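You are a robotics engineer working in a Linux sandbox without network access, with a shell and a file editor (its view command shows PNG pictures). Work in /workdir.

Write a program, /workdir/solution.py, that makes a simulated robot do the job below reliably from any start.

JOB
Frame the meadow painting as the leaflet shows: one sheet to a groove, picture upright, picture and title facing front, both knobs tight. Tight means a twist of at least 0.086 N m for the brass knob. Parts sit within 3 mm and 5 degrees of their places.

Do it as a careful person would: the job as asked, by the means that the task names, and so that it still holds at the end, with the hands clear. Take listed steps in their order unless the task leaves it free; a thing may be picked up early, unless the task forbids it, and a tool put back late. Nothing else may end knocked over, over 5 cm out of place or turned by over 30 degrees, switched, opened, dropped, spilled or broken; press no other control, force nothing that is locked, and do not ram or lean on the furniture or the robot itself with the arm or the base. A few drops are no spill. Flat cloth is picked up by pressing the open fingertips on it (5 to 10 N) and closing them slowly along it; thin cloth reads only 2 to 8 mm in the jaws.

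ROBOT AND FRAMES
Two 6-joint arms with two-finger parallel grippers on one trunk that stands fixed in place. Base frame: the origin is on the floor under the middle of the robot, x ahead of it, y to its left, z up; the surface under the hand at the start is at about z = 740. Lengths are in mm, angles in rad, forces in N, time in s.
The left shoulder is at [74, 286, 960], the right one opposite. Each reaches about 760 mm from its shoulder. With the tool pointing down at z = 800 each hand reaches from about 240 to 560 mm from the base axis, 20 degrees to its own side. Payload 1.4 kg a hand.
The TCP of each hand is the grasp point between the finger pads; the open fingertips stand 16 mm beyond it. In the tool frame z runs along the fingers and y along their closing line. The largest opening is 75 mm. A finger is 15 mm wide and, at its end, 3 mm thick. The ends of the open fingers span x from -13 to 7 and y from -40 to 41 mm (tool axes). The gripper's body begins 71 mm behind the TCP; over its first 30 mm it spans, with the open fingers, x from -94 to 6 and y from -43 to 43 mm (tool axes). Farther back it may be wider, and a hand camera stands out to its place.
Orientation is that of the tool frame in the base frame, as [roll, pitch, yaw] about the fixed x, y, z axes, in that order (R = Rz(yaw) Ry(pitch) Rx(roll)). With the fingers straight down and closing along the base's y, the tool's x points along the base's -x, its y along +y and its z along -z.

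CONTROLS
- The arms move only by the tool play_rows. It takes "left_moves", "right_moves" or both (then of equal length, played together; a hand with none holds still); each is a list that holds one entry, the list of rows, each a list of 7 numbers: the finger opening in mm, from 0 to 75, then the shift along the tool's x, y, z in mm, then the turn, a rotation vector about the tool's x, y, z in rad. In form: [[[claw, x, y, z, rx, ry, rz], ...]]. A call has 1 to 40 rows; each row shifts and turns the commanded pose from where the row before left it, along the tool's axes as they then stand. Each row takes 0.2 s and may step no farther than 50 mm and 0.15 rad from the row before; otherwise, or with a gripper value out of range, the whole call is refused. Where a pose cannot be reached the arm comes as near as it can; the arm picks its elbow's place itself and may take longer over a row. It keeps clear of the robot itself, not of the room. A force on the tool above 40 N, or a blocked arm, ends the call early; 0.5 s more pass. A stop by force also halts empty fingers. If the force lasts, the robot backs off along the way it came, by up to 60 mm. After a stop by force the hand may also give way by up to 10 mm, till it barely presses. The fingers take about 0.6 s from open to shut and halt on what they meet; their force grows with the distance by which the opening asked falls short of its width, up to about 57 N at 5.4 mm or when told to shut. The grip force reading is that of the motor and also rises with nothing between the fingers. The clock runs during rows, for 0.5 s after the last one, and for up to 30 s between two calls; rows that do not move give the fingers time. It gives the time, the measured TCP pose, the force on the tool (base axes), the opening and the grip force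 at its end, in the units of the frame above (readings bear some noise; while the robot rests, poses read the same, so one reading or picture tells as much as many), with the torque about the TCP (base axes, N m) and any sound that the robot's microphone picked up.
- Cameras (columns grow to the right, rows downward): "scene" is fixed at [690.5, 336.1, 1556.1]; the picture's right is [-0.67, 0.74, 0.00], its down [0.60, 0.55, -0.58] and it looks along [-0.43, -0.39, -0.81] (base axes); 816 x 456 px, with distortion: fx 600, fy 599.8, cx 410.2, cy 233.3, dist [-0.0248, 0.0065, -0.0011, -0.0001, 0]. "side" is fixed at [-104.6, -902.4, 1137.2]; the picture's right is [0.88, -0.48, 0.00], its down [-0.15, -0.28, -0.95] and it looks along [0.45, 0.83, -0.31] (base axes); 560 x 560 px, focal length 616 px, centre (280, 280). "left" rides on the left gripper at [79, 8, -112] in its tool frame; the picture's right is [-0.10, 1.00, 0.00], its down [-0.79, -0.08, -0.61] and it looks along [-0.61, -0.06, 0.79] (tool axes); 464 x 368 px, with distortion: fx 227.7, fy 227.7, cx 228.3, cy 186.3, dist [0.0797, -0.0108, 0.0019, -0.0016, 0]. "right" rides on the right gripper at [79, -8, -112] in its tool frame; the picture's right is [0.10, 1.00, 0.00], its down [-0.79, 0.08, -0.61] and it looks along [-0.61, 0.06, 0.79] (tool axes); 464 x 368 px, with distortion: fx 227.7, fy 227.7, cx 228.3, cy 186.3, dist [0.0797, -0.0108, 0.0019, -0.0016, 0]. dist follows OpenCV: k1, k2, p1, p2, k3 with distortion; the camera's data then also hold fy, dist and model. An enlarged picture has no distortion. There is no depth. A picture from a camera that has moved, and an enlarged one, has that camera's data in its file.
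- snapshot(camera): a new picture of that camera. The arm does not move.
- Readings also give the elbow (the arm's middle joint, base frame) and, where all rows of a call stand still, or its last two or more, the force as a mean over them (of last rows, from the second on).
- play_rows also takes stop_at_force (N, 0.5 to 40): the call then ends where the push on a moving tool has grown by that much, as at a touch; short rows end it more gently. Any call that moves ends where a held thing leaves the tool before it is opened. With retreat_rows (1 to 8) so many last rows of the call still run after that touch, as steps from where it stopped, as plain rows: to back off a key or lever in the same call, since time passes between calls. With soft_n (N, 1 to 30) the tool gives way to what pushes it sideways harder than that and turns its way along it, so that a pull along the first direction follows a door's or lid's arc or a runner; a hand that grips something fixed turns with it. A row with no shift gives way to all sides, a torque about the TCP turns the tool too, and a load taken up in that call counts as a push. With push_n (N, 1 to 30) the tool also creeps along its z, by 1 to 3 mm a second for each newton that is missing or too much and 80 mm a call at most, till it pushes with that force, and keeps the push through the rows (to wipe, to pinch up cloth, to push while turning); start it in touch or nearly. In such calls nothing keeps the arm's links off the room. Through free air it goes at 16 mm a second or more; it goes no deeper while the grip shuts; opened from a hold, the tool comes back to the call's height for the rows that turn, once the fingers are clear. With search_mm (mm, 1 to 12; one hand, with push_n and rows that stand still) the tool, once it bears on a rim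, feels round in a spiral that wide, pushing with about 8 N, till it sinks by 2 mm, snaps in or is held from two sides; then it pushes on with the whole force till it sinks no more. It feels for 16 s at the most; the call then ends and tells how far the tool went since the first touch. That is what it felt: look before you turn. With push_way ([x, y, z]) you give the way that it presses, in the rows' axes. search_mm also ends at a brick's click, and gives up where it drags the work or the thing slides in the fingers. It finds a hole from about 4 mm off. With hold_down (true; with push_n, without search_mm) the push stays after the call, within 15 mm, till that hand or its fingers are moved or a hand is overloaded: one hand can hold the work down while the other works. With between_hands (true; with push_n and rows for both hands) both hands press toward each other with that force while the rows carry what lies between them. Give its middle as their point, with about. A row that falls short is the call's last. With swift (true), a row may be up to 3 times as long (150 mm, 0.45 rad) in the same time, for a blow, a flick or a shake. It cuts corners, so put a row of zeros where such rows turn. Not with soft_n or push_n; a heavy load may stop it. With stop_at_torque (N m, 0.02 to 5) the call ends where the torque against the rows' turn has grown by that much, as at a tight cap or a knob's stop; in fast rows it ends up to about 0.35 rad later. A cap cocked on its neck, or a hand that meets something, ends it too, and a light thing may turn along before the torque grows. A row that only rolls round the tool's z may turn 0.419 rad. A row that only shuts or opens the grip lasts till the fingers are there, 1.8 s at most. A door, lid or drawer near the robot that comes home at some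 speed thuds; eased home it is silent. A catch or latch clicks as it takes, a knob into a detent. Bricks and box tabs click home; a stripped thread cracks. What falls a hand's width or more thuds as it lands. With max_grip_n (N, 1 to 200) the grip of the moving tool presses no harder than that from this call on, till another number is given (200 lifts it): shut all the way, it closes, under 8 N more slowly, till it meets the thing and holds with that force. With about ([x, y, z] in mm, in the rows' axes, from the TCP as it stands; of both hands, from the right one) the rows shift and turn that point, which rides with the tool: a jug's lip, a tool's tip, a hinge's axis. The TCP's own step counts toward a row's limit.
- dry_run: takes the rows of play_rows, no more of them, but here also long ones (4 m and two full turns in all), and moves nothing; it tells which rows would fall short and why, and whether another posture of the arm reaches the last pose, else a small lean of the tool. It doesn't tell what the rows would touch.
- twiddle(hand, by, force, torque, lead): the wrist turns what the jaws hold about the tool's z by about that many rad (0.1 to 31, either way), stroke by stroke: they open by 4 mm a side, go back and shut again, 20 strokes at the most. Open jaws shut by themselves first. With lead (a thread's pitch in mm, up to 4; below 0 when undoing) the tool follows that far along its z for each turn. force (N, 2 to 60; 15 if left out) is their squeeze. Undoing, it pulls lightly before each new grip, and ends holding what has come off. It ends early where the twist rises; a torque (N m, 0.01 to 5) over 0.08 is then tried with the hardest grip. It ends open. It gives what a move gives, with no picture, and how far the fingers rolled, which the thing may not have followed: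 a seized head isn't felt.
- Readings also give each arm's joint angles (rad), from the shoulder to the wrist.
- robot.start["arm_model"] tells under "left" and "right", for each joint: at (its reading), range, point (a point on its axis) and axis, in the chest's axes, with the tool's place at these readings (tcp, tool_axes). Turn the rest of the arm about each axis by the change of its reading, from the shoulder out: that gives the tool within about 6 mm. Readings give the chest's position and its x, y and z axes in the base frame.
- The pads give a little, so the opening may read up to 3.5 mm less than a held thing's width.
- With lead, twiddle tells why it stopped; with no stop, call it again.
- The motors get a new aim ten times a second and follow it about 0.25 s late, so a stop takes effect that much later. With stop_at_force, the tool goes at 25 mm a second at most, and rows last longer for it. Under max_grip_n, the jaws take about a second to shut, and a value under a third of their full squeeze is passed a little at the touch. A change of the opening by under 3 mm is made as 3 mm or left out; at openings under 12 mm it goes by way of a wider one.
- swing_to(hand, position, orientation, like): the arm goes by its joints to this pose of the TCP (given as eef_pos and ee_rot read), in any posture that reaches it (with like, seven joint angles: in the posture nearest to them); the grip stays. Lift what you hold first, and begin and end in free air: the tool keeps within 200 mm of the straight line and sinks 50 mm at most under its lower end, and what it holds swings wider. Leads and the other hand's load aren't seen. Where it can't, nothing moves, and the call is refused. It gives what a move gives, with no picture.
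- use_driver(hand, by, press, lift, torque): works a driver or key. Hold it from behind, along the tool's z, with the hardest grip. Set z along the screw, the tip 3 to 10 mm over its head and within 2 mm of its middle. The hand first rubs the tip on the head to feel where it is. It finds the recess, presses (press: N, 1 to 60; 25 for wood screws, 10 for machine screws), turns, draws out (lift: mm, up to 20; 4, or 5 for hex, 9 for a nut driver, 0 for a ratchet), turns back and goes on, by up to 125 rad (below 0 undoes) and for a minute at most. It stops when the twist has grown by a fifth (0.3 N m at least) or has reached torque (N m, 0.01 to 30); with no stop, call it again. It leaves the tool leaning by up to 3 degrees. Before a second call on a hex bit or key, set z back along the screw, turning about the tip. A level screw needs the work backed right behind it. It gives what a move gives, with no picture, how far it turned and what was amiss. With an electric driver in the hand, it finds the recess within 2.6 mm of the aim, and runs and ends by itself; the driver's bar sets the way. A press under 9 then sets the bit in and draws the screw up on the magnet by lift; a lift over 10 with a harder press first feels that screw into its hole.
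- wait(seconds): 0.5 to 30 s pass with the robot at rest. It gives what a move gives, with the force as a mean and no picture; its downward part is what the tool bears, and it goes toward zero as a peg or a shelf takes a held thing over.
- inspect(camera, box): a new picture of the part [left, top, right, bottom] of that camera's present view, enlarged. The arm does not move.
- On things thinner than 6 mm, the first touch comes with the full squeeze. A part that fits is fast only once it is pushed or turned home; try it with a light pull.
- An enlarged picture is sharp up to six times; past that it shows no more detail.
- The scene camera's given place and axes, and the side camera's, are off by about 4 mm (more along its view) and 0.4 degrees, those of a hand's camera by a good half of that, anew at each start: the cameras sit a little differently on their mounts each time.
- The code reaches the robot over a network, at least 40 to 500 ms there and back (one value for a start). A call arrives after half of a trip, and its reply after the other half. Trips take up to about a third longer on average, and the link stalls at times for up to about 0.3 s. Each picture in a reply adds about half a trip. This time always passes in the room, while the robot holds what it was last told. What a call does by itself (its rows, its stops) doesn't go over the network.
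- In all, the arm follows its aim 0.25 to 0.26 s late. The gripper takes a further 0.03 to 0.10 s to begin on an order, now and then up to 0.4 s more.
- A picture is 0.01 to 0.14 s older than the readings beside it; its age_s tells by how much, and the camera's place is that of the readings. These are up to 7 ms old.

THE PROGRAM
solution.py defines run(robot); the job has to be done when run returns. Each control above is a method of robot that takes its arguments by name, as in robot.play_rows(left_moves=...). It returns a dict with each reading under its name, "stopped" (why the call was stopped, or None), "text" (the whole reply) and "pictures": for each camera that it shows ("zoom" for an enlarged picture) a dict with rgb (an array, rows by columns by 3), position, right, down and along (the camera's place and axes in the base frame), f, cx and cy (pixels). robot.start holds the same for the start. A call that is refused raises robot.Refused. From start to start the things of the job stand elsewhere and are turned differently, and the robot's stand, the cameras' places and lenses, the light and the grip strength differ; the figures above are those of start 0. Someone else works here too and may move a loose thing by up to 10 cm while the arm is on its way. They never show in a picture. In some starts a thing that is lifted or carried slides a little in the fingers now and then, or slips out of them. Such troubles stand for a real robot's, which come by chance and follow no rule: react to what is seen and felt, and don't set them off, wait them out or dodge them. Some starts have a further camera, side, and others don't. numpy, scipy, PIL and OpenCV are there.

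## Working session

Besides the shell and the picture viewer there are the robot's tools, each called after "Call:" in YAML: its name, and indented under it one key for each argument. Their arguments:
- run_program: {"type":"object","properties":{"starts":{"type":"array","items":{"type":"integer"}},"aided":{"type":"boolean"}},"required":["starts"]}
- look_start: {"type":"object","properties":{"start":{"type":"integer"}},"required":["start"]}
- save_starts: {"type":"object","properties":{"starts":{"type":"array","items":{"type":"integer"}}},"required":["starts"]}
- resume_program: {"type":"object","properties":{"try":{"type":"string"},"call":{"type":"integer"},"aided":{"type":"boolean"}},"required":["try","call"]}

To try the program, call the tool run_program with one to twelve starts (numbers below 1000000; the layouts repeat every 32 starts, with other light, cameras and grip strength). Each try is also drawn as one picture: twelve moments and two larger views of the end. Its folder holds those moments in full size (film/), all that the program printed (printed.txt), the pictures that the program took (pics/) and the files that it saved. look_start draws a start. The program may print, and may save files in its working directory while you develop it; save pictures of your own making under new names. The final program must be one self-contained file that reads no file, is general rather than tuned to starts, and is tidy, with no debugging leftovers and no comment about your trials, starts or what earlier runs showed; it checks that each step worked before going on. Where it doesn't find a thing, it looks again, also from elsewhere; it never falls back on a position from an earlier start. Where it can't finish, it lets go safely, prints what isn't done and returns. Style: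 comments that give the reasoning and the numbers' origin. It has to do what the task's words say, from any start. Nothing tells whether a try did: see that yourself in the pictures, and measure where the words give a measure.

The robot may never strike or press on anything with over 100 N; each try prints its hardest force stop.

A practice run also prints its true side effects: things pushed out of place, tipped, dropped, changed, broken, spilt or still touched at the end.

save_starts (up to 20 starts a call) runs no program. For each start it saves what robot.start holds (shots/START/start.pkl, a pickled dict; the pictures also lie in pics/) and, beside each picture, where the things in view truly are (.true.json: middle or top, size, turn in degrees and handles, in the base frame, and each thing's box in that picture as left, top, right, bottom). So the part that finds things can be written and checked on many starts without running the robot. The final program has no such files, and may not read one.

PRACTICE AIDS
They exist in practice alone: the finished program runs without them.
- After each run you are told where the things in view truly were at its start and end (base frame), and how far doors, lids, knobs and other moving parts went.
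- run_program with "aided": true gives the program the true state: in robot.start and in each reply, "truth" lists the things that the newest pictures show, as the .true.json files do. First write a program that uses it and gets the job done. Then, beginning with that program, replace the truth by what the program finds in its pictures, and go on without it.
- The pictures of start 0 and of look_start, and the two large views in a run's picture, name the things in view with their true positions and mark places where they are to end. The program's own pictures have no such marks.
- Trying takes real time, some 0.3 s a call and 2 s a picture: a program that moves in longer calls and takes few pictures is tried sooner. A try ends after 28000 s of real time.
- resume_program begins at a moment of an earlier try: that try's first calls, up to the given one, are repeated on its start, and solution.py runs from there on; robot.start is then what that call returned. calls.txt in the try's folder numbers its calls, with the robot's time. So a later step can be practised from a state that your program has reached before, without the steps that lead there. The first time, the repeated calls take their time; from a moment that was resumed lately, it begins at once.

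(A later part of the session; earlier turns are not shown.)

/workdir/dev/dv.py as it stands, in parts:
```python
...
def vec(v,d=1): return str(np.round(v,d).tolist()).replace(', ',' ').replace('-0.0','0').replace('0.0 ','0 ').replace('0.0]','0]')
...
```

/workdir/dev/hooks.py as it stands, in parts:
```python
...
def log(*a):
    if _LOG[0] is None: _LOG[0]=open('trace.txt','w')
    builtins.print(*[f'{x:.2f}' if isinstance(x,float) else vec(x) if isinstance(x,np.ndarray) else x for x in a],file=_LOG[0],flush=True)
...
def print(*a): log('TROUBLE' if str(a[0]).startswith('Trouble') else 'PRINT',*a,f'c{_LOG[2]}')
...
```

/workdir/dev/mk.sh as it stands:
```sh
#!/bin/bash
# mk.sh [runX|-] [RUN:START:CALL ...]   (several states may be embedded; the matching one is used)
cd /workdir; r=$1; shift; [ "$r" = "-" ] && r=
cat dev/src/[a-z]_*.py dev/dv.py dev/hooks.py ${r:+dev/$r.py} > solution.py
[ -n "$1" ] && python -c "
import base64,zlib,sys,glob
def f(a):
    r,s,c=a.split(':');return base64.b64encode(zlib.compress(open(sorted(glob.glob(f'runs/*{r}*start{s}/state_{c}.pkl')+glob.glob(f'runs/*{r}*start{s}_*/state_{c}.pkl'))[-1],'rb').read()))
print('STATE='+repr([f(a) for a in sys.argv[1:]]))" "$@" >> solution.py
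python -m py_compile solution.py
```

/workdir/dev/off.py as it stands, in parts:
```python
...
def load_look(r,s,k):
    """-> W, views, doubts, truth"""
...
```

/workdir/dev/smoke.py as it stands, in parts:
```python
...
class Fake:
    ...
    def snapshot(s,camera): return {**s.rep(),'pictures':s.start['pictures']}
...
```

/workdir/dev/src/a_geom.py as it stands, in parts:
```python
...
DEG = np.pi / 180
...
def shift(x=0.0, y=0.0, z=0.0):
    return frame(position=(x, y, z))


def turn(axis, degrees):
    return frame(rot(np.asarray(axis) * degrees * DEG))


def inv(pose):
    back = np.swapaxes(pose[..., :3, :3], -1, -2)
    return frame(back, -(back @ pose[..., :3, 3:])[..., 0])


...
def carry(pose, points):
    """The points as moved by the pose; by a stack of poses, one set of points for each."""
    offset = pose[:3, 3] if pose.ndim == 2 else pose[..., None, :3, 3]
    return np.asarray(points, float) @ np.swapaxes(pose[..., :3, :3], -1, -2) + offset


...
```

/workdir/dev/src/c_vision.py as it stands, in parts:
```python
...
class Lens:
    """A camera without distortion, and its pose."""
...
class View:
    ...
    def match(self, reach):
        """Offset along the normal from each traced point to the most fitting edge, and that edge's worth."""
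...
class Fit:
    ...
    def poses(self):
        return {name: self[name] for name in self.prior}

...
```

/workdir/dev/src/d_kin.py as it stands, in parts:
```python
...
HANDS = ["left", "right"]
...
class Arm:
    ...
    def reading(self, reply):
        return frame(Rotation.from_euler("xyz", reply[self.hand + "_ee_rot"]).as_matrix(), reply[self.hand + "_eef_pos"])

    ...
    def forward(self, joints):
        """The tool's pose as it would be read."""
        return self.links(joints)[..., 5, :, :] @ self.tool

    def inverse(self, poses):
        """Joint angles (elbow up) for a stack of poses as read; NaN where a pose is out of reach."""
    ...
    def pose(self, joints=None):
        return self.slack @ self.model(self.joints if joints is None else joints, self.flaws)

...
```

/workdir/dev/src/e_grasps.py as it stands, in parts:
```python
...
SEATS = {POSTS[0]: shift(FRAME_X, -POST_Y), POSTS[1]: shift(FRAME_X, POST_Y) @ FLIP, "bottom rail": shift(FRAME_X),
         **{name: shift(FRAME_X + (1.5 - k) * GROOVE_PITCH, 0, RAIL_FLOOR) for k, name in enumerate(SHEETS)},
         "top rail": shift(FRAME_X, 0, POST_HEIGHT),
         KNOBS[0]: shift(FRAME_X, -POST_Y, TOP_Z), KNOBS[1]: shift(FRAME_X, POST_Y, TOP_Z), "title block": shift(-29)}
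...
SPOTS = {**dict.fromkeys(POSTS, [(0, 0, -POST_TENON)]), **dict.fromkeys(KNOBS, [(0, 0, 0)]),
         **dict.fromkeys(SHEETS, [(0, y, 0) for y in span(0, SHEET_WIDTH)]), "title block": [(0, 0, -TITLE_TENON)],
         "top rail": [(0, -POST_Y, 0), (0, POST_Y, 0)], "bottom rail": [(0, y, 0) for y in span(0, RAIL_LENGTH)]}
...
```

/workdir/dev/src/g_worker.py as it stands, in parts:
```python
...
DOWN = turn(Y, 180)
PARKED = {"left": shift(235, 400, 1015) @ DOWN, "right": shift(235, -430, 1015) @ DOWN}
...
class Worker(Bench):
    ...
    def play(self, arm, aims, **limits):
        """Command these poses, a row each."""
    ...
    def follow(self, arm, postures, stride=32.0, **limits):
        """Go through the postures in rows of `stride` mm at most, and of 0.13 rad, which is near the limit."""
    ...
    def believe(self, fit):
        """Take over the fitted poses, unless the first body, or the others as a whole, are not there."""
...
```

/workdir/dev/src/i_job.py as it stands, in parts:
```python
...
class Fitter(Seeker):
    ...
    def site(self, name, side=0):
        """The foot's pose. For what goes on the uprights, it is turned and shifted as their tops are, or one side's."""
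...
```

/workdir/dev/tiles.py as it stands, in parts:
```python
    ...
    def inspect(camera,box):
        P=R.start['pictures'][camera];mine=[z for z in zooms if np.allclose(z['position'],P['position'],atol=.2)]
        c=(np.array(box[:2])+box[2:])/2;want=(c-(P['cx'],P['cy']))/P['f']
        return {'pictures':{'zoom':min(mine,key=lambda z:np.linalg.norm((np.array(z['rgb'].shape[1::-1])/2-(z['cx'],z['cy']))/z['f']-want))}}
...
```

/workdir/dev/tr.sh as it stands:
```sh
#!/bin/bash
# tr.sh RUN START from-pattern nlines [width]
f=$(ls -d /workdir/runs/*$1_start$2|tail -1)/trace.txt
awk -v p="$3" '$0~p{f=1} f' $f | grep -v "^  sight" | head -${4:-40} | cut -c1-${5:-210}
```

```bash
cd /workdir && dev/tr.sh 032 8 'STATE first' 125 190 | grep -v -E "^  settle|^withdraw|^retreat"
```

```text
STATE first upright call 124 cpu79
take right first upright tool[0 -1 148 -122 122 11] c124
  L007 ri u1:105/0.97 board:77/0.86 u2:51/0.88 k1:28/0.88 k2:28/0.88 u1[0 0 0 -0.1 0 -0.1]
  width 31.60 of 32.00 53.90 [-0.8 0 0.3 0 0 0]
fit_part right first upright c132
  L008 ri+le+sc+si u1:383/0.91 foot:1200/0.98 u1[0.7 -0.5 -0.2 0.1 -0.5 -0.2] foot[-0.7 -1.0 0 0 0 -0.3]
    at u1 [-0.6 0.4 29.4 0.4 0.3 0.5] err[0.6 0.5 0] tilt1/0 c137
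insert right first upright  c137
  L009 ri+le+sc+si u1:384/0.92 foot:1187/0.98 u1[0.1 0 0 -0.1 -0.1 -0.1] foot[0.3 -0.3 0 0 0 0]
    at u1 [-0.5 -0.3 17.9 -0.1 0.3 -0.1] err[-0.3 0.2 0.4] tilt0/0 c145
  above 7.42
  above 7.42
  L010 ri+le+sc+si u1:333/0.92 foot:1114/0.98 u1[0 -0.1 0.1 -0.2 0 0] foot[0.1 -0.3 0 0 0 0]
    at u1 [0.4 -0.1 0.4 0 0.2 0.1] err[0.4 0.3 -0.1] tilt0/0 c151
  above 0.41
let_go right first upright foot 14 c152
  L011 sc+ri+le+si u1:390/0.87 foot:829/0.97 u1[0.4 -0.2 0.1 0.2 0.1 0] foot[-0.2 -0.1 0 0 0 0]
    sits u1 [0.4 -0.2 0.1 0.2 0.1 0] err[0.3 0 -0.4] tilt0/0 c158
STATE second upright call 158 cpu85
take right second upright tool[-6 3 148 0 150 0] c158
  L012 ri u2:112/0.90 board:81/1.00 u2[0 0 0 -0.1 0.1 -0.1]
  width 19.40 of 20.00 54.20 [-0.4 0 -0.6 0 0.1 0]
hand_over right second upright tool[8 3 70 143 0 -110]  c167
  L013 le+ri u2:172/0.91 u2[-0.7 -1.0 0.6 -0.5 0.1 0.1]
  width 19.40 of 20.00 53.80 [-0.7 0 -1.8 0 -0.2 0]
fit_part left second upright c179
  L014 le+sc u2:268/0.86 foot:392/0.99 u1:50/0.93 u2[-0.7 -0.7 1.1 -0.3 -0.3 -0.1] foot[-0.3 -0.4 0 0 0 0]
    at u2 [2.0 -0.6 26.2 -1.0 -1.1 0.1] err[0 0.3 -0.4] tilt1/1 c182
insert left second upright  c182
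  L015 le+sc u2:260/0.85 foot:417/0.97 u1:42/0.93 u2[0 0.1 0 0 0 0] foot[0.4 0.8 0 0 0 0]
    at u2 [-0.3 1.1 16.8 -0.6 -1.1 -0.1] err[-0.8 -0.3 0.3] tilt1/1 c188
  L016 le+sc u2:262/0.85 foot:417/0.98 u1:42/0.93 u2[0 0 0 0 0 0] foot[-0.1 0.1 0 0 0 0]
    at u2 [-1.4 -0.2 17.3 -0.4 -0.9 -0.1] err[-0.9 0 -0.3] tilt1/1 c191
  L017 le+sc u2:270/0.86 foot:392/0.97 u1:43/0.96 u2[0 0 0 0 -0.1 0] foot[-0.2 -0.9 0 0 0 0]
    at u2 [-1.9 -2.9 17.1 -0.4 -1.1 0.1] err[-0.4 -0.4 -0.4] tilt1/1 c196
  L018 le+sc u2:264/0.86 foot:404/0.96 u1:42/0.93 u2[0 0 0 0 0 0] foot[0 0.2 0 0 0 0]
    at u2 [-1.4 -0.5 18.2 -0.6 -1.0 0.2] err[-0.7 0.1 -0.4] tilt1/1 c201
  above 15.08
  above 12.42
  L019 le+sc u2:239/0.91 foot:405/0.95 u1:32/0.94 u2[3.7 -0.1 0.1 0 -2.8 0] foot[0.9 -0.1 0 0 0 -0.7]
  MOVED frame foot [445.0 2.0 751.0] -102.00 0 c207
  L020 le+sc+ri u2:354/0.93 foot:575/0.96 u1:32/0.94 u2[3.7 -0.1 0 0 -2.9 0.1] foot[0.9 0.3 0 0 0 -0.7]
    at u2 [-0.5 0.1 9.9 -0.4 -1.4 1.3] err[0.7 -0.2 0.3] tilt1/1 c208
  above 9.88
TROUBLE Trouble: the second upright did not go home. c208
  MOVED frame foot [432.0 11.0 757.0] -101.00 4 c209
STATE second upright call 210 cpu92
fit_part left second upright c210
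  MOVED frame foot [433.0 11.0 751.0] -103.00 0 c211
  L021 le+ri+sc u2:302/0.75 foot:419/0.74 u1:38/0.95 u2[-0.4 0.1 0.1 0 0.4 0] foot[-7.0 1.0 0 0 0 -0.3]
  L022 le+ri+sc+ri u2:502/0.97 foot:763/0.98 u1:38/0.95 u2[-0.1 0.1 0 0.1 0.2 0.1] foot[-9.6 5.8 0 0 0 -0.3]
    at u2 [-0.8 0.5 11.4 -1.4 -3.1 0.4] err[0.3 0.2 -0.3] tilt3/3 c216
insert left second upright  c216
  L023 le+ri+sc u2:394/0.89 foot:553/0.95 u1:41/0.98 u2[0.2 0 0 0 0.1 -0.1] foot[-0.9 1.2 0 0 0 -0.1]
    at u2 [-0.4 0.8 20.4 -0.4 -0.9 0.2] err[0.2 0 -0.2] tilt1/1 c223
  above 14.63
  above 14.21
  L024 le+ri+sc u2:337/0.90 foot:578/0.93 u1:25/0.76 u2[2.2 0.1 0 0.1 -1.8 0] foot[0.8 -0.2 0 0 0 -1.0]
  L025 le+ri+sc+ri u2:461/0.91 foot:753/0.95 u1:98/0.92 u2[2.1 0 0 0 -1.7 0.1] foot[0.4 0 0 0 0 -1.0]
    at u2 [-0.2 0 2.8 -0.1 -1.4 1.3] err[-0.1 0.5 0.3] tilt1/1 c231
  above 2.82
TROUBLE Trouble: the second upright did not go home. c231
STATE second upright call 233 cpu98
hand_over left second upright tool[0 9 -5 24 -24 88]  c233
  L026 le+ri u2:164/0.89 u2[0.5 -0.1 0 0 -0.1 0]
  width 31.30 of 32.00 53.90 [-0.3 0 0.3 0 -0.1 0]
hand_over right second upright tool[0 -1 148 -122 122 11]  c247
  L027 le+ri u2:170/0.89 u2[-0.4 1.1 0.6 -0.2 -0.1 0]
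  width 31.60 of 32.00 54.00 [-0.7 0 -0.9 0 0.1 0]
fit_part left second upright c259
  L028 le+ri+sc+si u2:404/0.90 foot:1035/0.98 u1:131/0.81 u2[0.4 2.1 -0.9 0 -0.2 -0.2] foot[-1.5 1.0 0 0 0 2.0]
    at u2 [-3.4 3.9 25.1 0.2 -0.2 -2.5] err[-0.5 -0.4 0.6] tilt0/0 c264
insert left second upright  c264
  L029 le+ri+sc+si u2:421/0.94 foot:1043/0.99 u1:124/0.79 u2[0 0.2 -0.4 -0.3 0 -0.1] foot[-0.2 0.3 0 0 0 0.1]
    at u2 [-1.1 -0.7 17.8 -0.1 -0.3 -0.3] err[-0.7 0.1 0.3] tilt0/0 c270
  above 16.12
  above 16.31
  L030 le+ri+sc+si u2:410/0.91 foot:1014/0.99 u1:119/0.80 u2[0 -0.1 -0.1 -0.1 0 -0.1] foot[-0.5 -0.6 0 0 0 0]
    at u2 [-1.7 -3.3 16.3 0 0.1 0.4] err[-1.1 -0.2 -0.2] tilt0/0 c281
  above 16.26
TROUBLE Trouble: the second upright did not go in. c281
STATE second upright call 283 cpu104
fit_part left second upright c283
  L031 le+ri+sc+si u2:429/0.93 foot:1052/0.99 u1:118/0.79 u2[0 0.1 0.3 0.1 0 -0.1] foot[0.1 0.5 0 0 0 0]
    at u2 [1.2 -2.2 21.9 -0.3 -0.7 -0.2] err[-1.2 -0.5 0.4] tilt1/1 c288
insert left second upright  c288
  L032 le+ri+sc+si u2:425/0.94 foot:1038/0.99 u1:119/0.79 u2[0 -0.2 -0.2 -0.2 0 0] foot[-0.3 -0.2 0 0 0 0]
    at u2 [-2.3 -2.0 19.3 -0.3 -0.2 -0.1] err[-0.5 0 -0.2] tilt0/0 c297
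  L033 le+ri+sc+si u2:425/0.94 foot:1043/0.99 u1:124/0.82 u2[0.1 0.3 0.1 0.1 -0.1 -0.1] foot[-0.1 0.1 0 0 0 0]
    at u2 [-1.3 -1.5 19.8 0 -0.3 0] err[-0.3 0.1 0.3] tilt0/0 c306
  L034 le+ri+sc+si u2:404/0.90 foot:1040/1.00 u1:121/0.80 u2[0 0 0.3 -0.1 0 0.1] foot[-0.2 0 0 0 0 0]
    at u2 [-2.2 -1.3 18.7 0 -0.2 0] err[-0.6 -0.3 0.2] tilt0/0 c312
```

View /workdir/runs/032_start8/film.png

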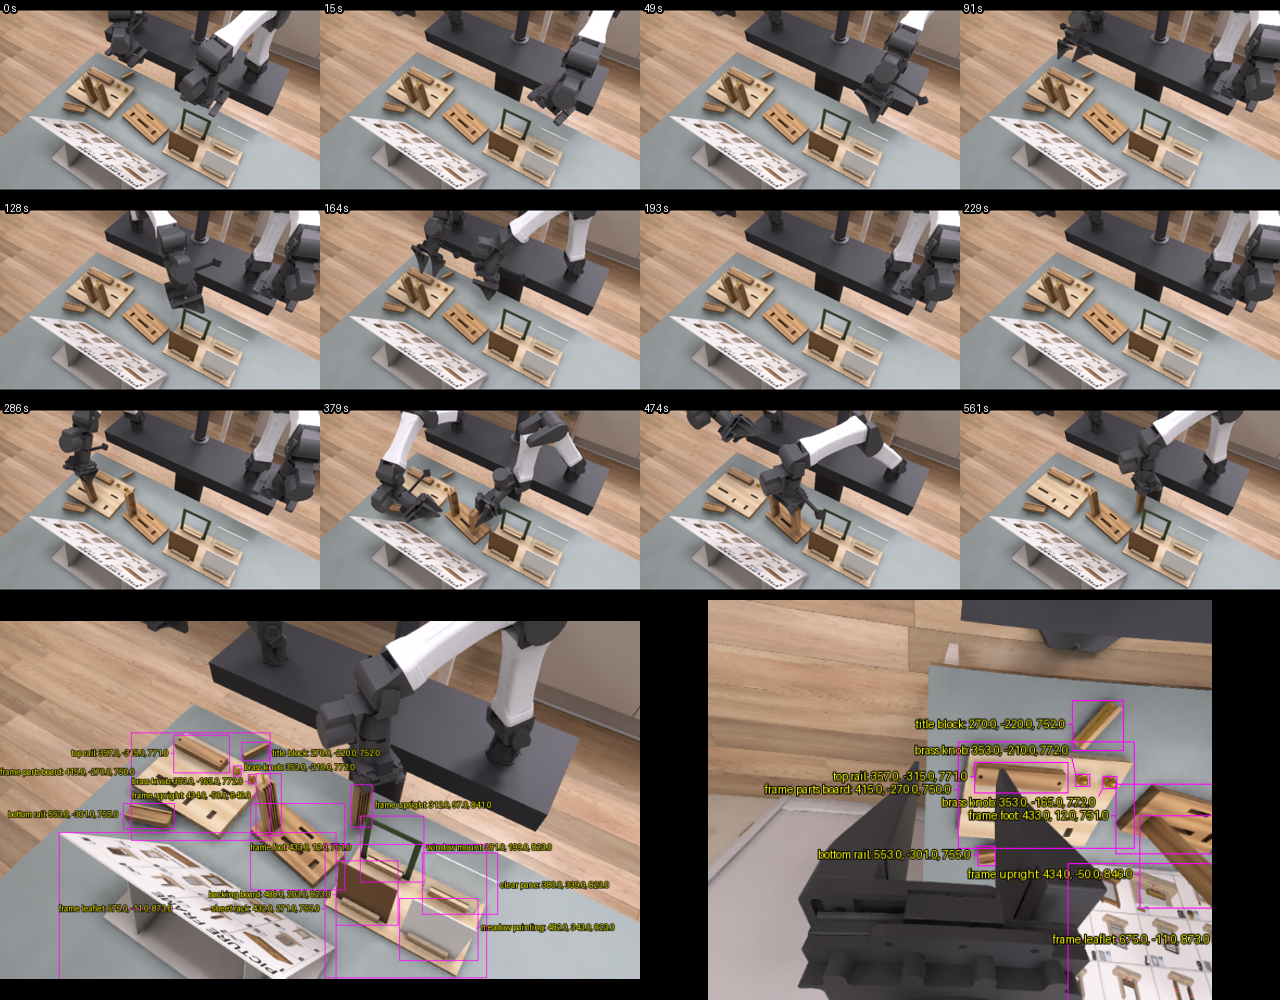

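```bash
cd /workdir && dev/tr.sh 032 8 'fit_part left second upright c179' 22 150 | grep -v "^  L"; echo ...; dev/tr.sh 032 8 'fit_part left second upright c259' 200 150 | grep -v -E "^  L|^withdraw|^retreat"
```

```text
fit_part left second upright c179
    at u2 [2.0 -0.6 26.2 -1.0 -1.1 0.1] err[0 0.3 -0.4] tilt1/1 c182
insert left second upright  c182
  settle 0.70 [0.2 0.1 1.3] trim [3.5 -2.0 2.6] c186
    at u2 [-0.3 1.1 16.8 -0.6 -1.1 -0.1] err[-0.8 -0.3 0.3] tilt1/1 c188
  settle 0.70 [0 0 1.0] trim [3.5 -2.0 2.6] c189
    at u2 [-1.4 -0.2 17.3 -0.4 -0.9 -0.1] err[-0.9 0 -0.3] tilt1/1 c191
  settle 0.70 [0 -0.5 0.5] trim [3.4 -1.3 2.6] c194
    at u2 [-1.9 -2.9 17.1 -0.4 -1.1 0.1] err[-0.4 -0.4 -0.4] tilt1/1 c196
  settle 0.70 [0 -0.5 0.1] trim [2.3 -2.9 2.5] c199
    at u2 [-1.4 -0.5 18.2 -0.6 -1.0 0.2] err[-0.7 0.1 -0.4] tilt1/1 c201
  above 15.08
  above 12.42
  MOVED frame foot [445.0 2.0 751.0] -102.00 0 c207
    at u2 [-0.5 0.1 9.9 -0.4 -1.4 1.3] err[0.7 -0.2 0.3] tilt1/1 c208
...
fit_part left second upright c259
    at u2 [-3.4 3.9 25.1 0.2 -0.2 -2.5] err[-0.5 -0.4 0.6] tilt0/0 c264
insert left second upright  c264
  settle 0.70 [0.1 0.3 -0.1] trim [2.7 0.8 1.3] c266
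    at u2 [-1.1 -0.7 17.8 -0.1 -0.3 -0.3] err[-0.7 0.1 0.3] tilt0/0 c270
  settle 0.70 [0.7 -1.4 1.3] trim [1.8 -0.4 1.3] c275
  above 16.12
  above 16.31
    at u2 [-1.7 -3.3 16.3 0 0.1 0.4] err[-1.1 -0.2 -0.2] tilt0/0 c281
  above 16.26
TROUBLE Trouble: the second upright did not go in. c281
STATE second upright call 283 cpu104
fit_part left second upright c283
    at u2 [1.2 -2.2 21.9 -0.3 -0.7 -0.2] err[-1.2 -0.5 0.4] tilt1/1 c288
insert left second upright  c288
  settle 0.70 [-0.4 0.2 -0.8] trim [2.4 -1.0 1.9] c293
    at u2 [-2.3 -2.0 19.3 -0.3 -0.2 -0.1] err[-0.5 0 -0.2] tilt0/0 c297
  settle 0.70 [0 -0.4 -1.0] trim [1.2 -0.4 2.1] c302
    at u2 [-1.3 -1.5 19.8 0 -0.3 0] err[-0.3 0.1 0.3] tilt0/0 c306
  settle 0.70 [-0.3 0.3 -0.1] trim [1.3 -1.1 1.7] c308
    at u2 [-2.2 -1.3 18.7 0 -0.2 0] err[-0.6 -0.3 0.2] tilt0/0 c312
  settle 0.70 [0.9 -1.7 1.2] trim [1.5 -0.2 1.5] c317
    at u2 [0 -2.1 17.1 -0.2 -0.4 0.1] err[-1.3 -0.6 -0.4] tilt0/0 c321
  above 16.13
  above 16.43
    at u2 [-1.5 -1.9 16.1 0.1 0.2 0.4] err[-0.6 -0.3 -0.4] tilt0/0 c327
  above 16.10
TROUBLE Trouble: the second upright did not go in. c327
STATE second upright call 329 cpu110
fit_part left second upright c329
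    at u2 [0.3 -2.6 22.2 -0.1 -0.5 -0.2] err[-0.4 0.2 0.7] tilt1/1 c334
insert left second upright  c334
  settle 0.70 [0.5 0.1 0.4] trim [1.5 -0.7 1.1] c337
    at u2 [-1.4 -2.1 18.6 -0.1 -0.2 0.1] err[-0.2 -0.4 0.1] tilt0/0 c341
  settle 0.70 [-1.2 -0.4 -2.1] trim [1.9 -0.5 1.8] c346
    at u2 [-2.4 -1.5 20.8 0 0 0.2] err[0.4 0.1 0.3] tilt0/0 c350
  settle 0.70 [1.1 -0.7 1.6] trim [0.6 -0.6 1.9] c355
    at u2 [-0.5 -2.5 16.6 -0.3 -0.4 0.2] err[0.3 -0.1 0.1] tilt0/0 c359
  settle 0.70 [1.4 -0.2 2.4] trim [0.3 -1.2 0.3] c364
    at u2 [-0.3 -2.3 16.2 -0.2 -0.4 0.4] err[0.1 -0.2 -0.3] tilt0/0 c368
  above 16.07
  above 16.06
    at u2 [-0.4 -2.3 16.1 -0.4 0.1 0.3] err[0.3 -0.2 0.6] tilt0/0 c374
  above 16.08
TROUBLE Trouble: the second upright did not go in. c374
PRINT Giving up: 5 tries at one step have failed. c374
finish left c374
set_down left second upright  c375
PRINT Giving up: something is in the way of the left hand. c379
finish right c379
park right c380
PRINT Not done: second upright, bottom rail, backing board, meadow painting, window mount, clear pane, top rail, first knob, second knob, title block.
END c381 cpu117
```

```bash
cd /workdir && cat dev/src/d_kin.py; sed -n 288,298p runs/032_start8/calls.txt | cut -c1-400
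```

```text
# ---------------------------------------------------------------------------
# The arms: where the readings put a hand, and where it truly is
# ---------------------------------------------------------------------------

HANDS = ["left", "right"]
JOINTS = [0, 1, 3, 4, 5, 6]  # the readings list seven joints; the third is a dummy
LEVERS = np.array([450, 450, 350, 220, 180, 120])  # mm that the hand sweeps for a radian of each joint
MASSES = np.array([0, 1.3, 1.0, 0.45, 0.4, 0.8])  # kg of each link; only the pattern of the sag rests on them

# What parts the true hand from its readings, as typical value and spread. The rows: the joints' zero (rad), their
# sag (rad per N m), their play (rad), the place of the arm's base, and the place of the camera on the hand.
FLAWS = np.array([np.zeros(6), np.array([0, 0.04, 0.04, 0.3, 0.5, 0]) * DEG,
                  np.array([0, 0, 0, 0.18, 0.15, 0.1]) * DEG, [0, 0, 0, 0, -0.9 * DEG, 0], np.zeros(6)])
FLAW_SPREAD = np.array([np.array([1, 1, 1, 2.3, 2.3, 2.5]) * DEG, np.array([0, 0.03, 0.05, 0.12, 0.4, 0]) * DEG,
                        np.array([0, 0, 0, 0.05, 0.1, 0.1]) * DEG, np.diag(spread((8, 4, 3), (0.3, 0.5, 0.1))),
                        np.diag(spread((2, 2, 3.5), 0.25))])


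def wrap(angle):
    return (angle + np.pi) % (2 * np.pi) - np.pi


@functools.lru_cache(maxsize=None)
def hand_balls(opening):
    """Balls (x, y, z, radius) that fill the hand; the radii hold a margin that grows away from the fingertips."""
    balls = []
    for z in (14.5, 10, 5, 0, -6, -13, -21, -30, -40, -51, -63):
        far, thick = (np.interp(-z, -FINGER[:, 0], FINGER[:, k]) for k in (1, 2))
        half = thick / 2
        for x in np.linspace(6 - half, far + half, int((6 - far) / (thick + 5)) + 2):
            balls += [(x, side * (opening / 2 + half), z, half + 0.8 + (14.5 - z) / 25) for side in (-1, 1)]
    balls += [(x, y, -78.5, 21) for x in (-82, -57, -32, -7) for y in (-29, -10, 10, 29)] + [(-84, 0, -100, 21)]
    balls += [(-44, 0, z, 36) for z in (-110, -140, -170)] + [(x, 0, -122, 17) for x in (0, 22, 44, 66)]
    return np.array(balls + [(88, y, -125, 25) for y in (-10, 10)])


class Arm:
    """A turret, three joints in one upright plane, and a yaw and a roll joint whose axes meet."""

    def __init__(self, start, hand):
        model = start["arm_model"][hand]
        chest = frame(np.array(start["chest axes"]).T, start["chest position"])
        self.hand = hand
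        self.at, self.range = np.array(model["at"])[JOINTS], np.array(model["range"])[JOINTS]
        self.points = carry(chest, np.array(model["point"])[JOINTS])
        self.axes = unit(np.array(model["axis"])[JOINTS] @ chest[:3, :3].T)
        self.tool = chest @ frame(Rotation.from_matrix(np.array(model["tool_axes"]).T).as_matrix(), model["tcp"])
        self.outward = np.cross(self.axes[1], Z)
        self.wrist = self.points[5] + self.axes[5] * ((self.points[4] - self.points[5]) @ self.axes[5])
        self.screws = frame(np.cross(np.eye(3), self.axes[:, None]), np.cross(self.points, self.axes))
        self.screws[:, 3, 3] = 0
        self.weights = np.r_[(self.points[:4] + self.points[1:5]) / 2, carry(self.tool, [(-44, 0, -166), (-30, 0, -90)])]
        # Balls that fill the links: number of the link, middle, radius.
        yaw_motor = self.points[4] + 15 * unit(self.points[4] - self.wrist)
        self.limbs = ([(k, self.points[k] + part * (self.points[k + 1] - self.points[k]), 55)
                       for k in (1, 2) for part in (0, 0.25, 0.5, 0.75)] + [(2, self.points[3], 48), (3, yaw_motor, 48)])
        self.flaws = FLAWS
        self.slack = np.eye(4)  # what the last picture showed of the true pose beyond the flaws
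        self.aim = self.reading(start)  # the commanded pose, from which the rows count
        self.joints = self.goal = self.inverse(self.aim)[0]  # as read and as last asked for
        self.trim = np.zeros(3)  # added to the command, against the joints' softness and friction
        self.trail = []  # the poses by which the hand came from free air to where it is
        self.ahead = []  # the postures that it is about to pass
        self.eye = inv(self.aim) @ Lens(start["pictures"][hand]).pose
        self.claw = self.opening = min(75, round(start[hand + "_gripper_width"]))  # as commanded and as read

    def reading(self, reply):
        return frame(Rotation.from_euler("xyz", reply[self.hand + "_ee_rot"]).as_matrix(), reply[self.hand + "_eef_pos"])

    def links(self, joints):
        """How each link has moved from the model's own posture."""
        angle = (joints - self.at)[..., None, None]
        links = np.eye(4) + np.sin(angle) * self.screws + (1 - np.cos(angle)) * (self.screws @ self.screws)
        for k in range(1, 6):
            links[..., k, :, :] = links[..., k - 1, :, :] @ links[..., k, :, :]
        return links

    def forward(self, joints):
        """The tool's pose as it would be read."""
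        return self.links(joints)[..., 5, :, :] @ self.tool

    def inverse(self, poses):
        """Joint angles (elbow up) for a stack of poses as read; NaN where a pose is out of reach."""
        moved = np.reshape(poses, (-1, 4, 4)) @ inv(self.tool)
        base, normal, yaw, roll = self.points[0], self.axes[1], self.axes[4], self.axes[5]
        wrist = moved[:, :3, :3] @ self.wrist + moved[:, :3, 3] - base
        swing = np.arctan2(wrist @ normal, wrist @ self.outward)
        back = rot(-swing[:, None] * Z)
        rest = back @ moved[:, :3, :3]

        def flat(vector):  # in the arm's plane, a joint's turn is a product of complex numbers
            return vector @ Z + 1j * (vector @ self.outward)

        straight = np.cross(yaw, normal) * np.sign(np.cross(yaw, normal) @ roll)
        aside = np.cross(yaw, straight)
        lean_out = np.arcsin(np.clip(rest @ roll @ aside, -1, 1)) - np.arcsin(roll @ aside)
        pitch = np.angle(flat(rest @ roll) / flat(straight))
        upper, lower, palm = (flat(b - a) for a, b in zip(self.points[1:4], [*self.points[2:4], self.wrist]))
        reach = flat(np.einsum("nij,nj->ni", back, wrist)) - flat(self.points[1] - base) - palm * np.exp(1j * pitch)
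        cosine = (np.abs(reach) ** 2 - abs(upper) ** 2 - abs(lower) ** 2) / (2 * abs(upper) * abs(lower))
        elbow = np.arccos(np.where(np.abs(cosine) < 1, cosine, np.nan)) - np.angle(lower / upper)
        shoulder = wrap(np.angle(reach) - np.angle(upper + lower * np.exp(1j * np.nan_to_num(elbow))))
        rest = rotvec(rot(-lean_out[:, None] * yaw) @ rot(-pitch[:, None] * normal) @ rest)
        turns = np.c_[swing * np.sign(self.axes[0, 2]), shoulder, elbow, pitch - shoulder - elbow, lean_out,
                      rest @ roll]
        middle = self.range.mean(axis=1)
        return middle + wrap(self.at + turns - middle)

    def room(self, joints):
        """How far (rad) the joints are from their nearest end; below 0 if past it or out of reach."""
        # A straight elbow and a wrist yawed all the way are singular, so these ends count as nearer.
        low, high = self.range[:, 0] + (0, 0, 0.45, 0, 0.15, 0), self.range[:, 1] - (0, 0, 0, 0, 0.15, 0)
        return np.nan_to_num(np.minimum(joints - low, high - joints).min(axis=-1), nan=-1.0)

    def bend(self, joints, flaws):
        """By how much the true joints differ from their readings."""
        links = self.links(joints)
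        points, weights = (np.einsum("...kij,kj->...ki", links[..., :3, :3], p) + links[..., :3, 3]
                           for p in (self.points, self.weights))
        axes = np.einsum("...kij,kj->...ki", links[..., :3, :3], self.axes)
        beyond = np.triu(np.ones((6, 6))) * MASSES
        moments = (beyond @ weights - beyond.sum(axis=1)[:, None] * points) / 1000
        torque = (np.cross(moments, -9.81 * Z) * axes).sum(axis=-1)
        return flaws[0] + flaws[1] * torque + flaws[2] * np.tanh(torque / 0.15)

    def stand(self, flaws):
        base = shift(*self.points[0])
        return base @ twist(flaws[3]) @ inv(base)

    def model(self, joints, flaws):
        """The tool's true pose, if the arm has these flaws."""
        return self.stand(flaws) @ self.forward(joints + self.bend(joints, flaws))

    def pose(self, joints=None):
        return self.slack @ self.model(self.joints if joints is None else joints, self.flaws)

    def camera(self):
        """The camera's true pose in the tool's frame."""
        return self.eye @ twist(self.flaws[4])

    def solve(self, poses):
        """The joint readings at which the tool truly has these poses."""
        bent = self.inverse(inv(self.slack @ self.stand(self.flaws)) @ poses)
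        joints = bent - self.bend(bent, self.flaws)
        return bent - self.bend(joints, self.flaws)

    def balls(self, joints, tool_balls):
        """Middles, for each posture, and radii of the balls on the links and on the tool."""
        links = self.stand(self.flaws) @ self.links(joints + self.bend(joints, self.flaws))
        limbs = np.stack([links[:, k, :3, :3] @ middle + links[:, k, :3, 3] for k, middle, _ in self.limbs], axis=1)
        middles = np.concatenate([limbs, carry(self.slack @ links[:, 5] @ self.tool, tool_balls[:, :3])], axis=1)
        return middles, np.r_[[radius for _, _, radius in self.limbs], tool_balls[:, 3]]
288 465.9 s inspect
289 468.1 s play_rows
290 469.5 s play_rows
291 470.9 s play_rows
292 472.2 s play_rows
293 473.6 s play_rows
294 473.7 s inspect
295 473.8 s inspect
296 473.9 s inspect
297 474.0 s inspect
298 476.4 s play_rows
```

```bash
cd /workdir && . dev/env; cat > dev/creep.py <<'EOF'
# per measure: tip offset from the seat before the fit (readings at picture time) and the hand's slack
exec(open('dev/off.py').read())
r,s,name,lo,hi=sys.argv[1],int(sys.argv[2]),sys.argv[3],int(sys.argv[4]),int(sys.argv[5])
for k in range(lo,hi+1):
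    W,views,doubts,now=load_look(r,s,k)
    h=W.holder[name]
    if h not in HANDS: continue
    a=W.arms[h];p=np.mean(SPOTS[name],axis=0)
    pre=carry(inv(W.site(name))@W.pose(name),p)-carry(SEATS[name],p)
    lagv=(carry(a.pose()@W.poses[name],p)-carry(a.pose(a.goal)@W.poses[name],p))@W.pose('foot')[:3,:3]
    fit=W.match(views,doubts);W.believe(fit)
    post=carry(inv(W.site(name))@W.pose(name),p)-carry(SEATS[name],p)
    print(k,'pre',vec(pre),'post',vec(post),'vs goal',vec(lagv),'dq',((a.joints-a.inverse(a.aim)[0])/DEG).round(2),'q',a.joints.round(2))
EOF
python dev/creep.py 032 8 'second upright' 14 18; python dev/creep.py 032 8 'second upright' 28 42
```

```text
14 pre [-3.4 -0.7 25.5] post [-2.3 0.8 26.2] vs goal [-4.2 -0.6 -2.3] dq [ 0.58 -0.33 -0.21  1.75  0.75  0.14] q [ 0.7   0.47  2.44 -1.07  2.05  0.22]
15 pre [0.8 0.5 17.0] post [0 -0.9 16.9] vs goal [0.8 0.5 -2.0] dq [-0.1   0.11 -0.13  1.25 -0.18  0.05] q [ 0.69  0.51  2.44 -1.11  2.04  0.22]
16 pre [1.1 0.5 16.9] post [1.1 0.3 17.2] vs goal [1.1 0.5 -2.1] dq [-0.11  0.22 -0.02  0.84 -0.2   0.04] q [ 0.69  0.52  2.44 -1.12  2.03  0.22]
17 pre [1.4 1.4 17.7] post [1.6 3.1 17.1] vs goal [1.4 1.4 -1.3] dq [-0.12  0.07 -0.22  1.29 -0.07  0.03] q [ 0.69  0.51  2.44 -1.11  2.03  0.22]
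18 pre [1.2 1.0 17.8] post [1.1 0.7 18.2] vs goal [1.2 1.0 -1.2] dq [-0.31  0.03 -0.3   1.41 -0.16 -0.07] q [ 0.69  0.51  2.43 -1.11  2.04  0.22]
28 pre [-0.1 0.5 26.0] post [3.3 -4.0 25.1] vs goal [0 0.8 -1.3] dq [-0.2   0.05  0.21 -0.16 -0.15 -0.23] q [ 0.54  0.77  0.91  1.36  1.37 -1.2 ]
29 pre [1.5 1.4 18.6] post [1.1 0.7 17.8] vs goal [1.5 1.4 -0.5] dq [-0.07  0.23 -0.02  0.06 -0.16 -0.1 ] q [ 0.53  0.75  0.97  1.32  1.38 -1.17]
30 pre [1.4 1.6 15.9] post [1.7 3.3 16.3] vs goal [1.5 1.6 6.8] dq [-0.2  -0.35 -0.64  0.89  0.    0.15] q [ 0.52  0.74  1.    1.29  1.38 -1.16]
31 pre [-0.8 3.4 22.7] post [-1.4 2.3 21.9] vs goal [-1.4 3.4 -5.2] dq [-0.21  0.58  0.2  -0.05  0.16 -0.35] q [ 0.53  0.75  0.94  1.35  1.38 -1.17]
32 pre [2.0 1.1 19.1] post [2.2 1.8 19.7] vs goal [2.0 1.1 0.1] dq [-0.09  0.26 -0.02  0.08  0.1  -0.22] q [ 0.53  0.75  0.96  1.33  1.38 -1.16]
33 pre [1.5 2.0 19.6] post [1.2 1.6 19.8] vs goal [1.5 2.0 0.6] dq [-0.19  0.51 -0.54  0.38  0.09 -0.21] q [ 0.53  0.75  0.96  1.33  1.38 -1.16]
34 pre [2.1 1.1 18.6] post [2.1 1.3 18.7] vs goal [2.1 1.1 -0.4] dq [-0.29  0.35 -0.13  0.01 -0.06 -0.4 ] q [ 0.53  0.75  0.96  1.32  1.38 -1.16]
35 pre [-0.1 2.8 17.2] post [-0.1 2.1 17.1] vs goal [0 2.8 -1.8] dq [-0.26  0.22  0.39 -0.11 -0.02 -0.19] q [ 0.53  0.75  0.98  1.32  1.38 -1.16]
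36 pre [1.8 1.6 15.9] post [1.5 1.8 16.1] vs goal [1.8 1.6 6.9] dq [-0.26 -0.47 -0.41  0.61 -0.07  0.13] q [ 0.52  0.73  1.01  1.29  1.38 -1.16]
37 pre [0.7 2.8 22.6] post [-0.4 2.6 22.2] vs goal [-0.7 2.9 -5.5] dq [-0.26  0.66  0.13 -0.14  0.03 -0.39] q [ 0.53  0.75  0.95  1.34  1.38 -1.17]
38 pre [1.3 1.5 18.4] post [1.4 2.1 18.6] vs goal [1.3 1.5 -0.6] dq [-0.24  0.18  0.11 -0.03 -0.04 -0.18] q [ 0.53  0.75  0.97  1.32  1.38 -1.16]
39 pre [2.4 2.3 20.8] post [2.3 1.6 20.8] vs goal [2.4 2.3 1.8] dq [-0.27  0.   -0.02  0.07  0.04 -0.07] q [ 0.53  0.75  0.96  1.32  1.38 -1.16]
40 pre [0.3 1.9 16.8] post [0.4 2.5 16.6] vs goal [0.3 1.9 -2.2] dq [-0.24  0.54  0.04 -0.1   0.02 -0.12] q [ 0.53  0.75  0.97  1.32  1.38 -1.16]
41 pre [0.1 1.6 16.1] post [0.2 2.4 16.2] vs goal [0.1 1.6 -3.0] dq [-0.24  0.53 -0.15  0.08  0.1   0.01] q [ 0.53  0.75  0.98  1.31  1.38 -1.16]
42 pre [0.7 2.9 15.5] post [0.4 2.4 16.1] vs goal [0.7 2.9 6.5] dq [-0.22 -0.19 -1.08  1.29  0.38  0.01] q [ 0.53  0.73  1.01  1.29  1.38 -1.16]
```

```bash
cd /workdir && . dev/env; ls runs/032_start8/pics | grep -E "^(29[0-9]|30[0-9]|31[0-2])_.*json" | tr '\n' ' '; cat runs/032_start8/pics/293_left.json; echo; cat runs/032_start8/pics/294_zoom.json; echo; sed -n 286,312p runs/032_start8/calls.txt | tr '\n' ';'
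```

```text
297_zoom.json 298_zoom.json 299_zoom.json 300_zoom.json 303_zoom.json 304_zoom.json 305_zoom.json 306_zoom.json 

286 465.7 s inspect;287 465.8 s inspect;288 465.9 s inspect;289 468.1 s play_rows;290 469.5 s play_rows;291 470.9 s play_rows;292 472.2 s play_rows;293 473.6 s play_rows;294 473.7 s inspect;295 473.8 s inspect;296 473.9 s inspect;297 474.0 s inspect;298 476.4 s play_rows;299 477.7 s play_rows;300 479.1 s play_rows;301 480.5 s play_rows;302 481.9 s play_rows;303 481.9 s inspect;304 482.1 s inspect;305 482.2 s inspect;306 482.3 s inspect;307 484.6 s play_rows;308 485.9 s play_rows;309 486.0 s inspect;310 486.1 s inspect;311 486.2 s inspect;312 486.3 s inspect;cat: runs/032_start8/pics/293_left.json: No such file or directory
cat: runs/032_start8/pics/294_zoom.json: No such file or directory
```

```bash
cd /workdir && . dev/env; ls runs/032_start8/pics | grep json | tr '\n' ' ' | cut -c1-1500; echo; cat runs/032_start8/pics/297_zoom.json; echo; cat runs/032_start8/pics/303_zoom.json
```

```text
000_left.json 000_right.json 000_scene.json 000_side.json 001_scene.json 002_side.json 006_scene.json 007_side.json 010_left.json 012_left.json 015_left.json 017_left.json 020_left.json 023_left.json 026_left.json 028_left.json 031_left.json 035_right.json 038_right.json 041_right.json 044_right.json 047_right.json 051_right.json 054_right.json 056_right.json 059_right.json 063_right.json 066_right.json 068_zoom.json 071_zoom.json 073_zoom.json 076_right.json 078_zoom.json 080_zoom.json 085_scene.json 086_side.json 087_zoom.json 088_zoom.json 089_zoom.json 090_zoom.json 091_zoom.json 092_zoom.json 093_zoom.json 094_zoom.json 095_zoom.json 096_zoom.json 097_zoom.json 099_zoom.json 100_zoom.json 101_zoom.json 102_zoom.json 103_zoom.json 104_zoom.json 105_zoom.json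 106_zoom.json 107_zoom.json 108_zoom.json 109_zoom.json 110_zoom.json 112_zoom.json 114_zoom.json 116_zoom.json 119_scene.json 120_side.json 121_zoom.json 122_zoom.json 123_zoom.json 124_zoom.json 125_zoom.json 126_zoom.json 127_zoom.json 128_zoom.json 129_zoom.json 130_zoom.json 131_zoom.json 132_zoom.json 133_zoom.json 134_zoom.json 135_zoom.json 136_zoom.json 137_zoom.json 138_zoom.json 139_zoom.json 141_zoom.json 142_zoom.json 143_zoom.json 144_zoom.json 145_zoom.json 147_zoom.json 149_zoom.json 153_zoom.json 161_zoom.json 162_zoom.json 163_zoom.json 164_zoom.json 169_zoom.json 170_zoom.json 171_zoom.json 172_zoom.json 175_zoom.json 176_zoom.json 177_zoom.json 178_zoom.json 183_zoom.json 184_zoom.json 185_zoom.jso

{"position": [484.8, 168.4, 1030.8], "right": [0.9629, -0.2664, 0.0435], "down": [-0.2029, -0.6085, 0.7672], "along": [-0.1779, -0.7475, -0.64], "f": 862.1, "cx": 240.0, "cy": 615.6, "age_s": 0.12}
{"position": [480.3, 174.3, 1024.3], "right": [0.9736, -0.2249, 0.0398], "down": [-0.1741, -0.6181, 0.7667], "along": [-0.1478, -0.7533, -0.6409], "f": 882.7, "cx": 242.1, "cy": 622.4, "age_s": 0.108}
```

```bash
cd /workdir && cat > dev/runp1.py <<'EOF'
def dev_main(R):
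    W=Fitter(R);tip=(0,0,165)
    for arm in W.arms.values():
        h=arm.hand
        def cmp(r,tag):
            T=arm.reading(r) if h+'_eef_pos' in r else None
            P=r.get('pictures',{});P=P.get(h) or P.get('zoom')
            C=Lens(P).pose@inv(arm.eye) if P else None
            return tag+' '+(vec(carry(T,tip)-carry(arm.aim,tip)) if T is not None else '-')+'/'+(vec(carry(C,tip)-carry(arm.aim,tip)) if C is not None else '-')
        base=arm.inverse(shift(400,120 if h=='left' else -120,1010)@DOWN@turn(Z,20))[0]
        if h=='right': W.play(W.arms['left'],W.arms['left'].forward(np.linspace(W.arms['left'].inverse(W.arms['left'].aim)[0],W.arms['left'].inverse(PARKED['left'])[0],30)))
        else: W.play(W.arms['right'],W.arms['right'].forward(np.linspace(W.arms['right'].joints,W.arms['right'].inverse(PARKED['right'])[0],30)))
        W.follow(arm,[base]);T=arm.aim
        for extra in (0,0,0,2,2,4):
            W.play(arm,[shift(z=z)@T for z in (3.5,7,3.5,0)]+[T]*extra)
            log(h,extra,cmp(W.reply,'play'),cmp(R.inspect(camera=h,box=[100,100,200,180]),'insp'),cmp(R.wait(seconds=.5),'w.5'),cmp(R.wait(seconds=1.5),'w2'),cmp(R.snapshot(camera=h),'snap'))
    log(list(W.reply),list(W.reply['pictures']))
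EOF
dev/mk.sh runp1
```

```text
(no output)
```

Call:
run_program:
  starts: [8]
  aided: true

```text
start 8: the program ran to its end; ended at 8 s after 2 calls; force stops 0; side effects: none; picture: runs/033_start8/film.png
truly, at the start (base frame, mm): frame foot middle [442.0, 3.0, 751.0], turned -101.0 degrees; frame upright middle [477.0, -182.0, 845.0], turned -90.0 degrees; frame upright middle [477.0, -252.0, 845.0], turned -90.0 degrees; bottom rail middle [553.0, -301.0, 755.0], turned -71.0 degrees; top rail middle [357.0, -315.0, 771.0], turned -90.0 degrees; title block middle [270.0, -220.0, 752.0], turned -23.0 degrees; clear pane middle [380.0, 339.0, 823.0], turned -88.0 degrees; window mount middle [381.0, 199.0, 823.0], turned -88.0 degrees; meadow painting middle [482.0, 343.0, 823.0], turned -88.0 degrees; backing board middle [488.0, 203.0, 823.0], turned -88.0 degrees; brass knob middle [353.0, -165.0, 772.0], turned -90.0 degrees; brass knob middle [353.0, -210.0, 772.0], turned -90.0 degrees; sheet rack middle [432.0, 271.0, 755.0], turned -88.0 degrees; frame parts board middle [415.0, -270.0, 750.0], turned -90.0 degrees; frame leaflet middle [675.0, -11.0, 873.0], turned -90.0 degrees
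truly, at the end (base frame, mm): frame foot middle [442.0, 3.0, 751.0], turned -101.0 degrees; frame upright middle [477.0, -182.0, 845.0], turned -90.0 degrees; frame upright middle [477.0, -252.0, 845.0], turned -90.0 degrees; bottom rail middle [553.0, -301.0, 755.0], turned -71.0 degrees; top rail middle [357.0, -315.0, 771.0], turned -90.0 degrees; title block middle [270.0, -220.0, 752.0], turned -23.0 degrees; clear pane middle [380.0, 339.0, 823.0], turned -88.0 degrees; window mount middle [381.0, 199.0, 823.0], turned -88.0 degrees; meadow painting middle [482.0, 343.0, 823.0], turned -88.0 degrees; backing board middle [488.0, 203.0, 823.0], turned -88.0 degrees; brass knob middle [353.0, -165.0, 772.0], turned -90.0 degrees; brass knob middle [353.0, -210.0, 772.0], turned -90.0 degrees; sheet rack middle [432.0, 271.0, 755.0], turned -88.0 degrees; frame parts board middle [415.0, -270.0, 750.0], turned -90.0 degrees; frame leaflet middle [675.0, -11.0, 873.0], turned -90.0 degrees
crash Trouble('the left hand was stopped: it fell short')
```

```bash
cd /workdir && cut -c1-260 runs/033_start8/trace.txt
```

```text
FAILED     W.follow(arm,[base]);T=arm.aim     ~~~~~~~~^^^^^^^^^^^^   File "solution.py", line 1439, in follow     self.play(arm, arm.forward(np.array(way[1:])), **limits)     ~~~~~~~~~^^^^^^^^^^^^^^^^^^^^^^^^^^^^^^^^^^^^^^^^^^^^^^^   File "solution.py", line 1
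END c2 cpu1
```

```bash
cd /workdir && sed -i "s/shift(400,120 if h=='left' else -120,1010)/shift(400,40 if h=='left' else -40,935)/" dev/runp1.py && dev/mk.sh runp1
```

```text
(no output)
```

Call:
run_program:
  starts: [8]
  aided: true

```text
start 8: the program ran to its end; ended at 79 s after 64 calls; force stops 0; side effects: none; picture: runs/034_start8/film.png
truly, at the start (base frame, mm): frame foot middle [442.0, 3.0, 751.0], turned -101.0 degrees; frame upright middle [477.0, -182.0, 845.0], turned -90.0 degrees; frame upright middle [477.0, -252.0, 845.0], turned -90.0 degrees; bottom rail middle [553.0, -301.0, 755.0], turned -71.0 degrees; top rail middle [357.0, -315.0, 771.0], turned -90.0 degrees; title block middle [270.0, -220.0, 752.0], turned -23.0 degrees; clear pane middle [380.0, 339.0, 823.0], turned -88.0 degrees; window mount middle [381.0, 199.0, 823.0], turned -88.0 degrees; meadow painting middle [482.0, 343.0, 823.0], turned -88.0 degrees; backing board middle [488.0, 203.0, 823.0], turned -88.0 degrees; brass knob middle [353.0, -165.0, 772.0], turned -90.0 degrees; brass knob middle [353.0, -210.0, 772.0], turned -90.0 degrees; sheet rack middle [432.0, 271.0, 755.0], turned -88.0 degrees; frame parts board middle [415.0, -270.0, 750.0], turned -90.0 degrees; frame leaflet middle [675.0, -11.0, 873.0], turned -90.0 degrees
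truly, at the end (base frame, mm): frame foot middle [442.0, 3.0, 751.0], turned -101.0 degrees; frame upright middle [477.0, -182.0, 845.0], turned -90.0 degrees; frame upright middle [477.0, -252.0, 845.0], turned -90.0 degrees; bottom rail middle [553.0, -301.0, 755.0], turned -71.0 degrees; top rail middle [357.0, -315.0, 771.0], turned -90.0 degrees; title block middle [270.0, -220.0, 752.0], turned -23.0 degrees; clear pane middle [380.0, 339.0, 823.0], turned -88.0 degrees; window mount middle [381.0, 199.0, 823.0], turned -88.0 degrees; meadow painting middle [482.0, 343.0, 823.0], turned -88.0 degrees; backing board middle [488.0, 203.0, 823.0], turned -88.0 degrees; brass knob middle [353.0, -165.0, 772.0], turned -90.0 degrees; brass knob middle [353.0, -210.0, 772.0], turned -90.0 degrees; frame leaflet middle [675.0, -11.0, 873.0], turned -90.0 degrees; frame parts board middle [415.0, -270.0, 750.0], turned -90.0 degrees; sheet rack middle [432.0, 271.0, 755.0], turned -88.0 degrees
```

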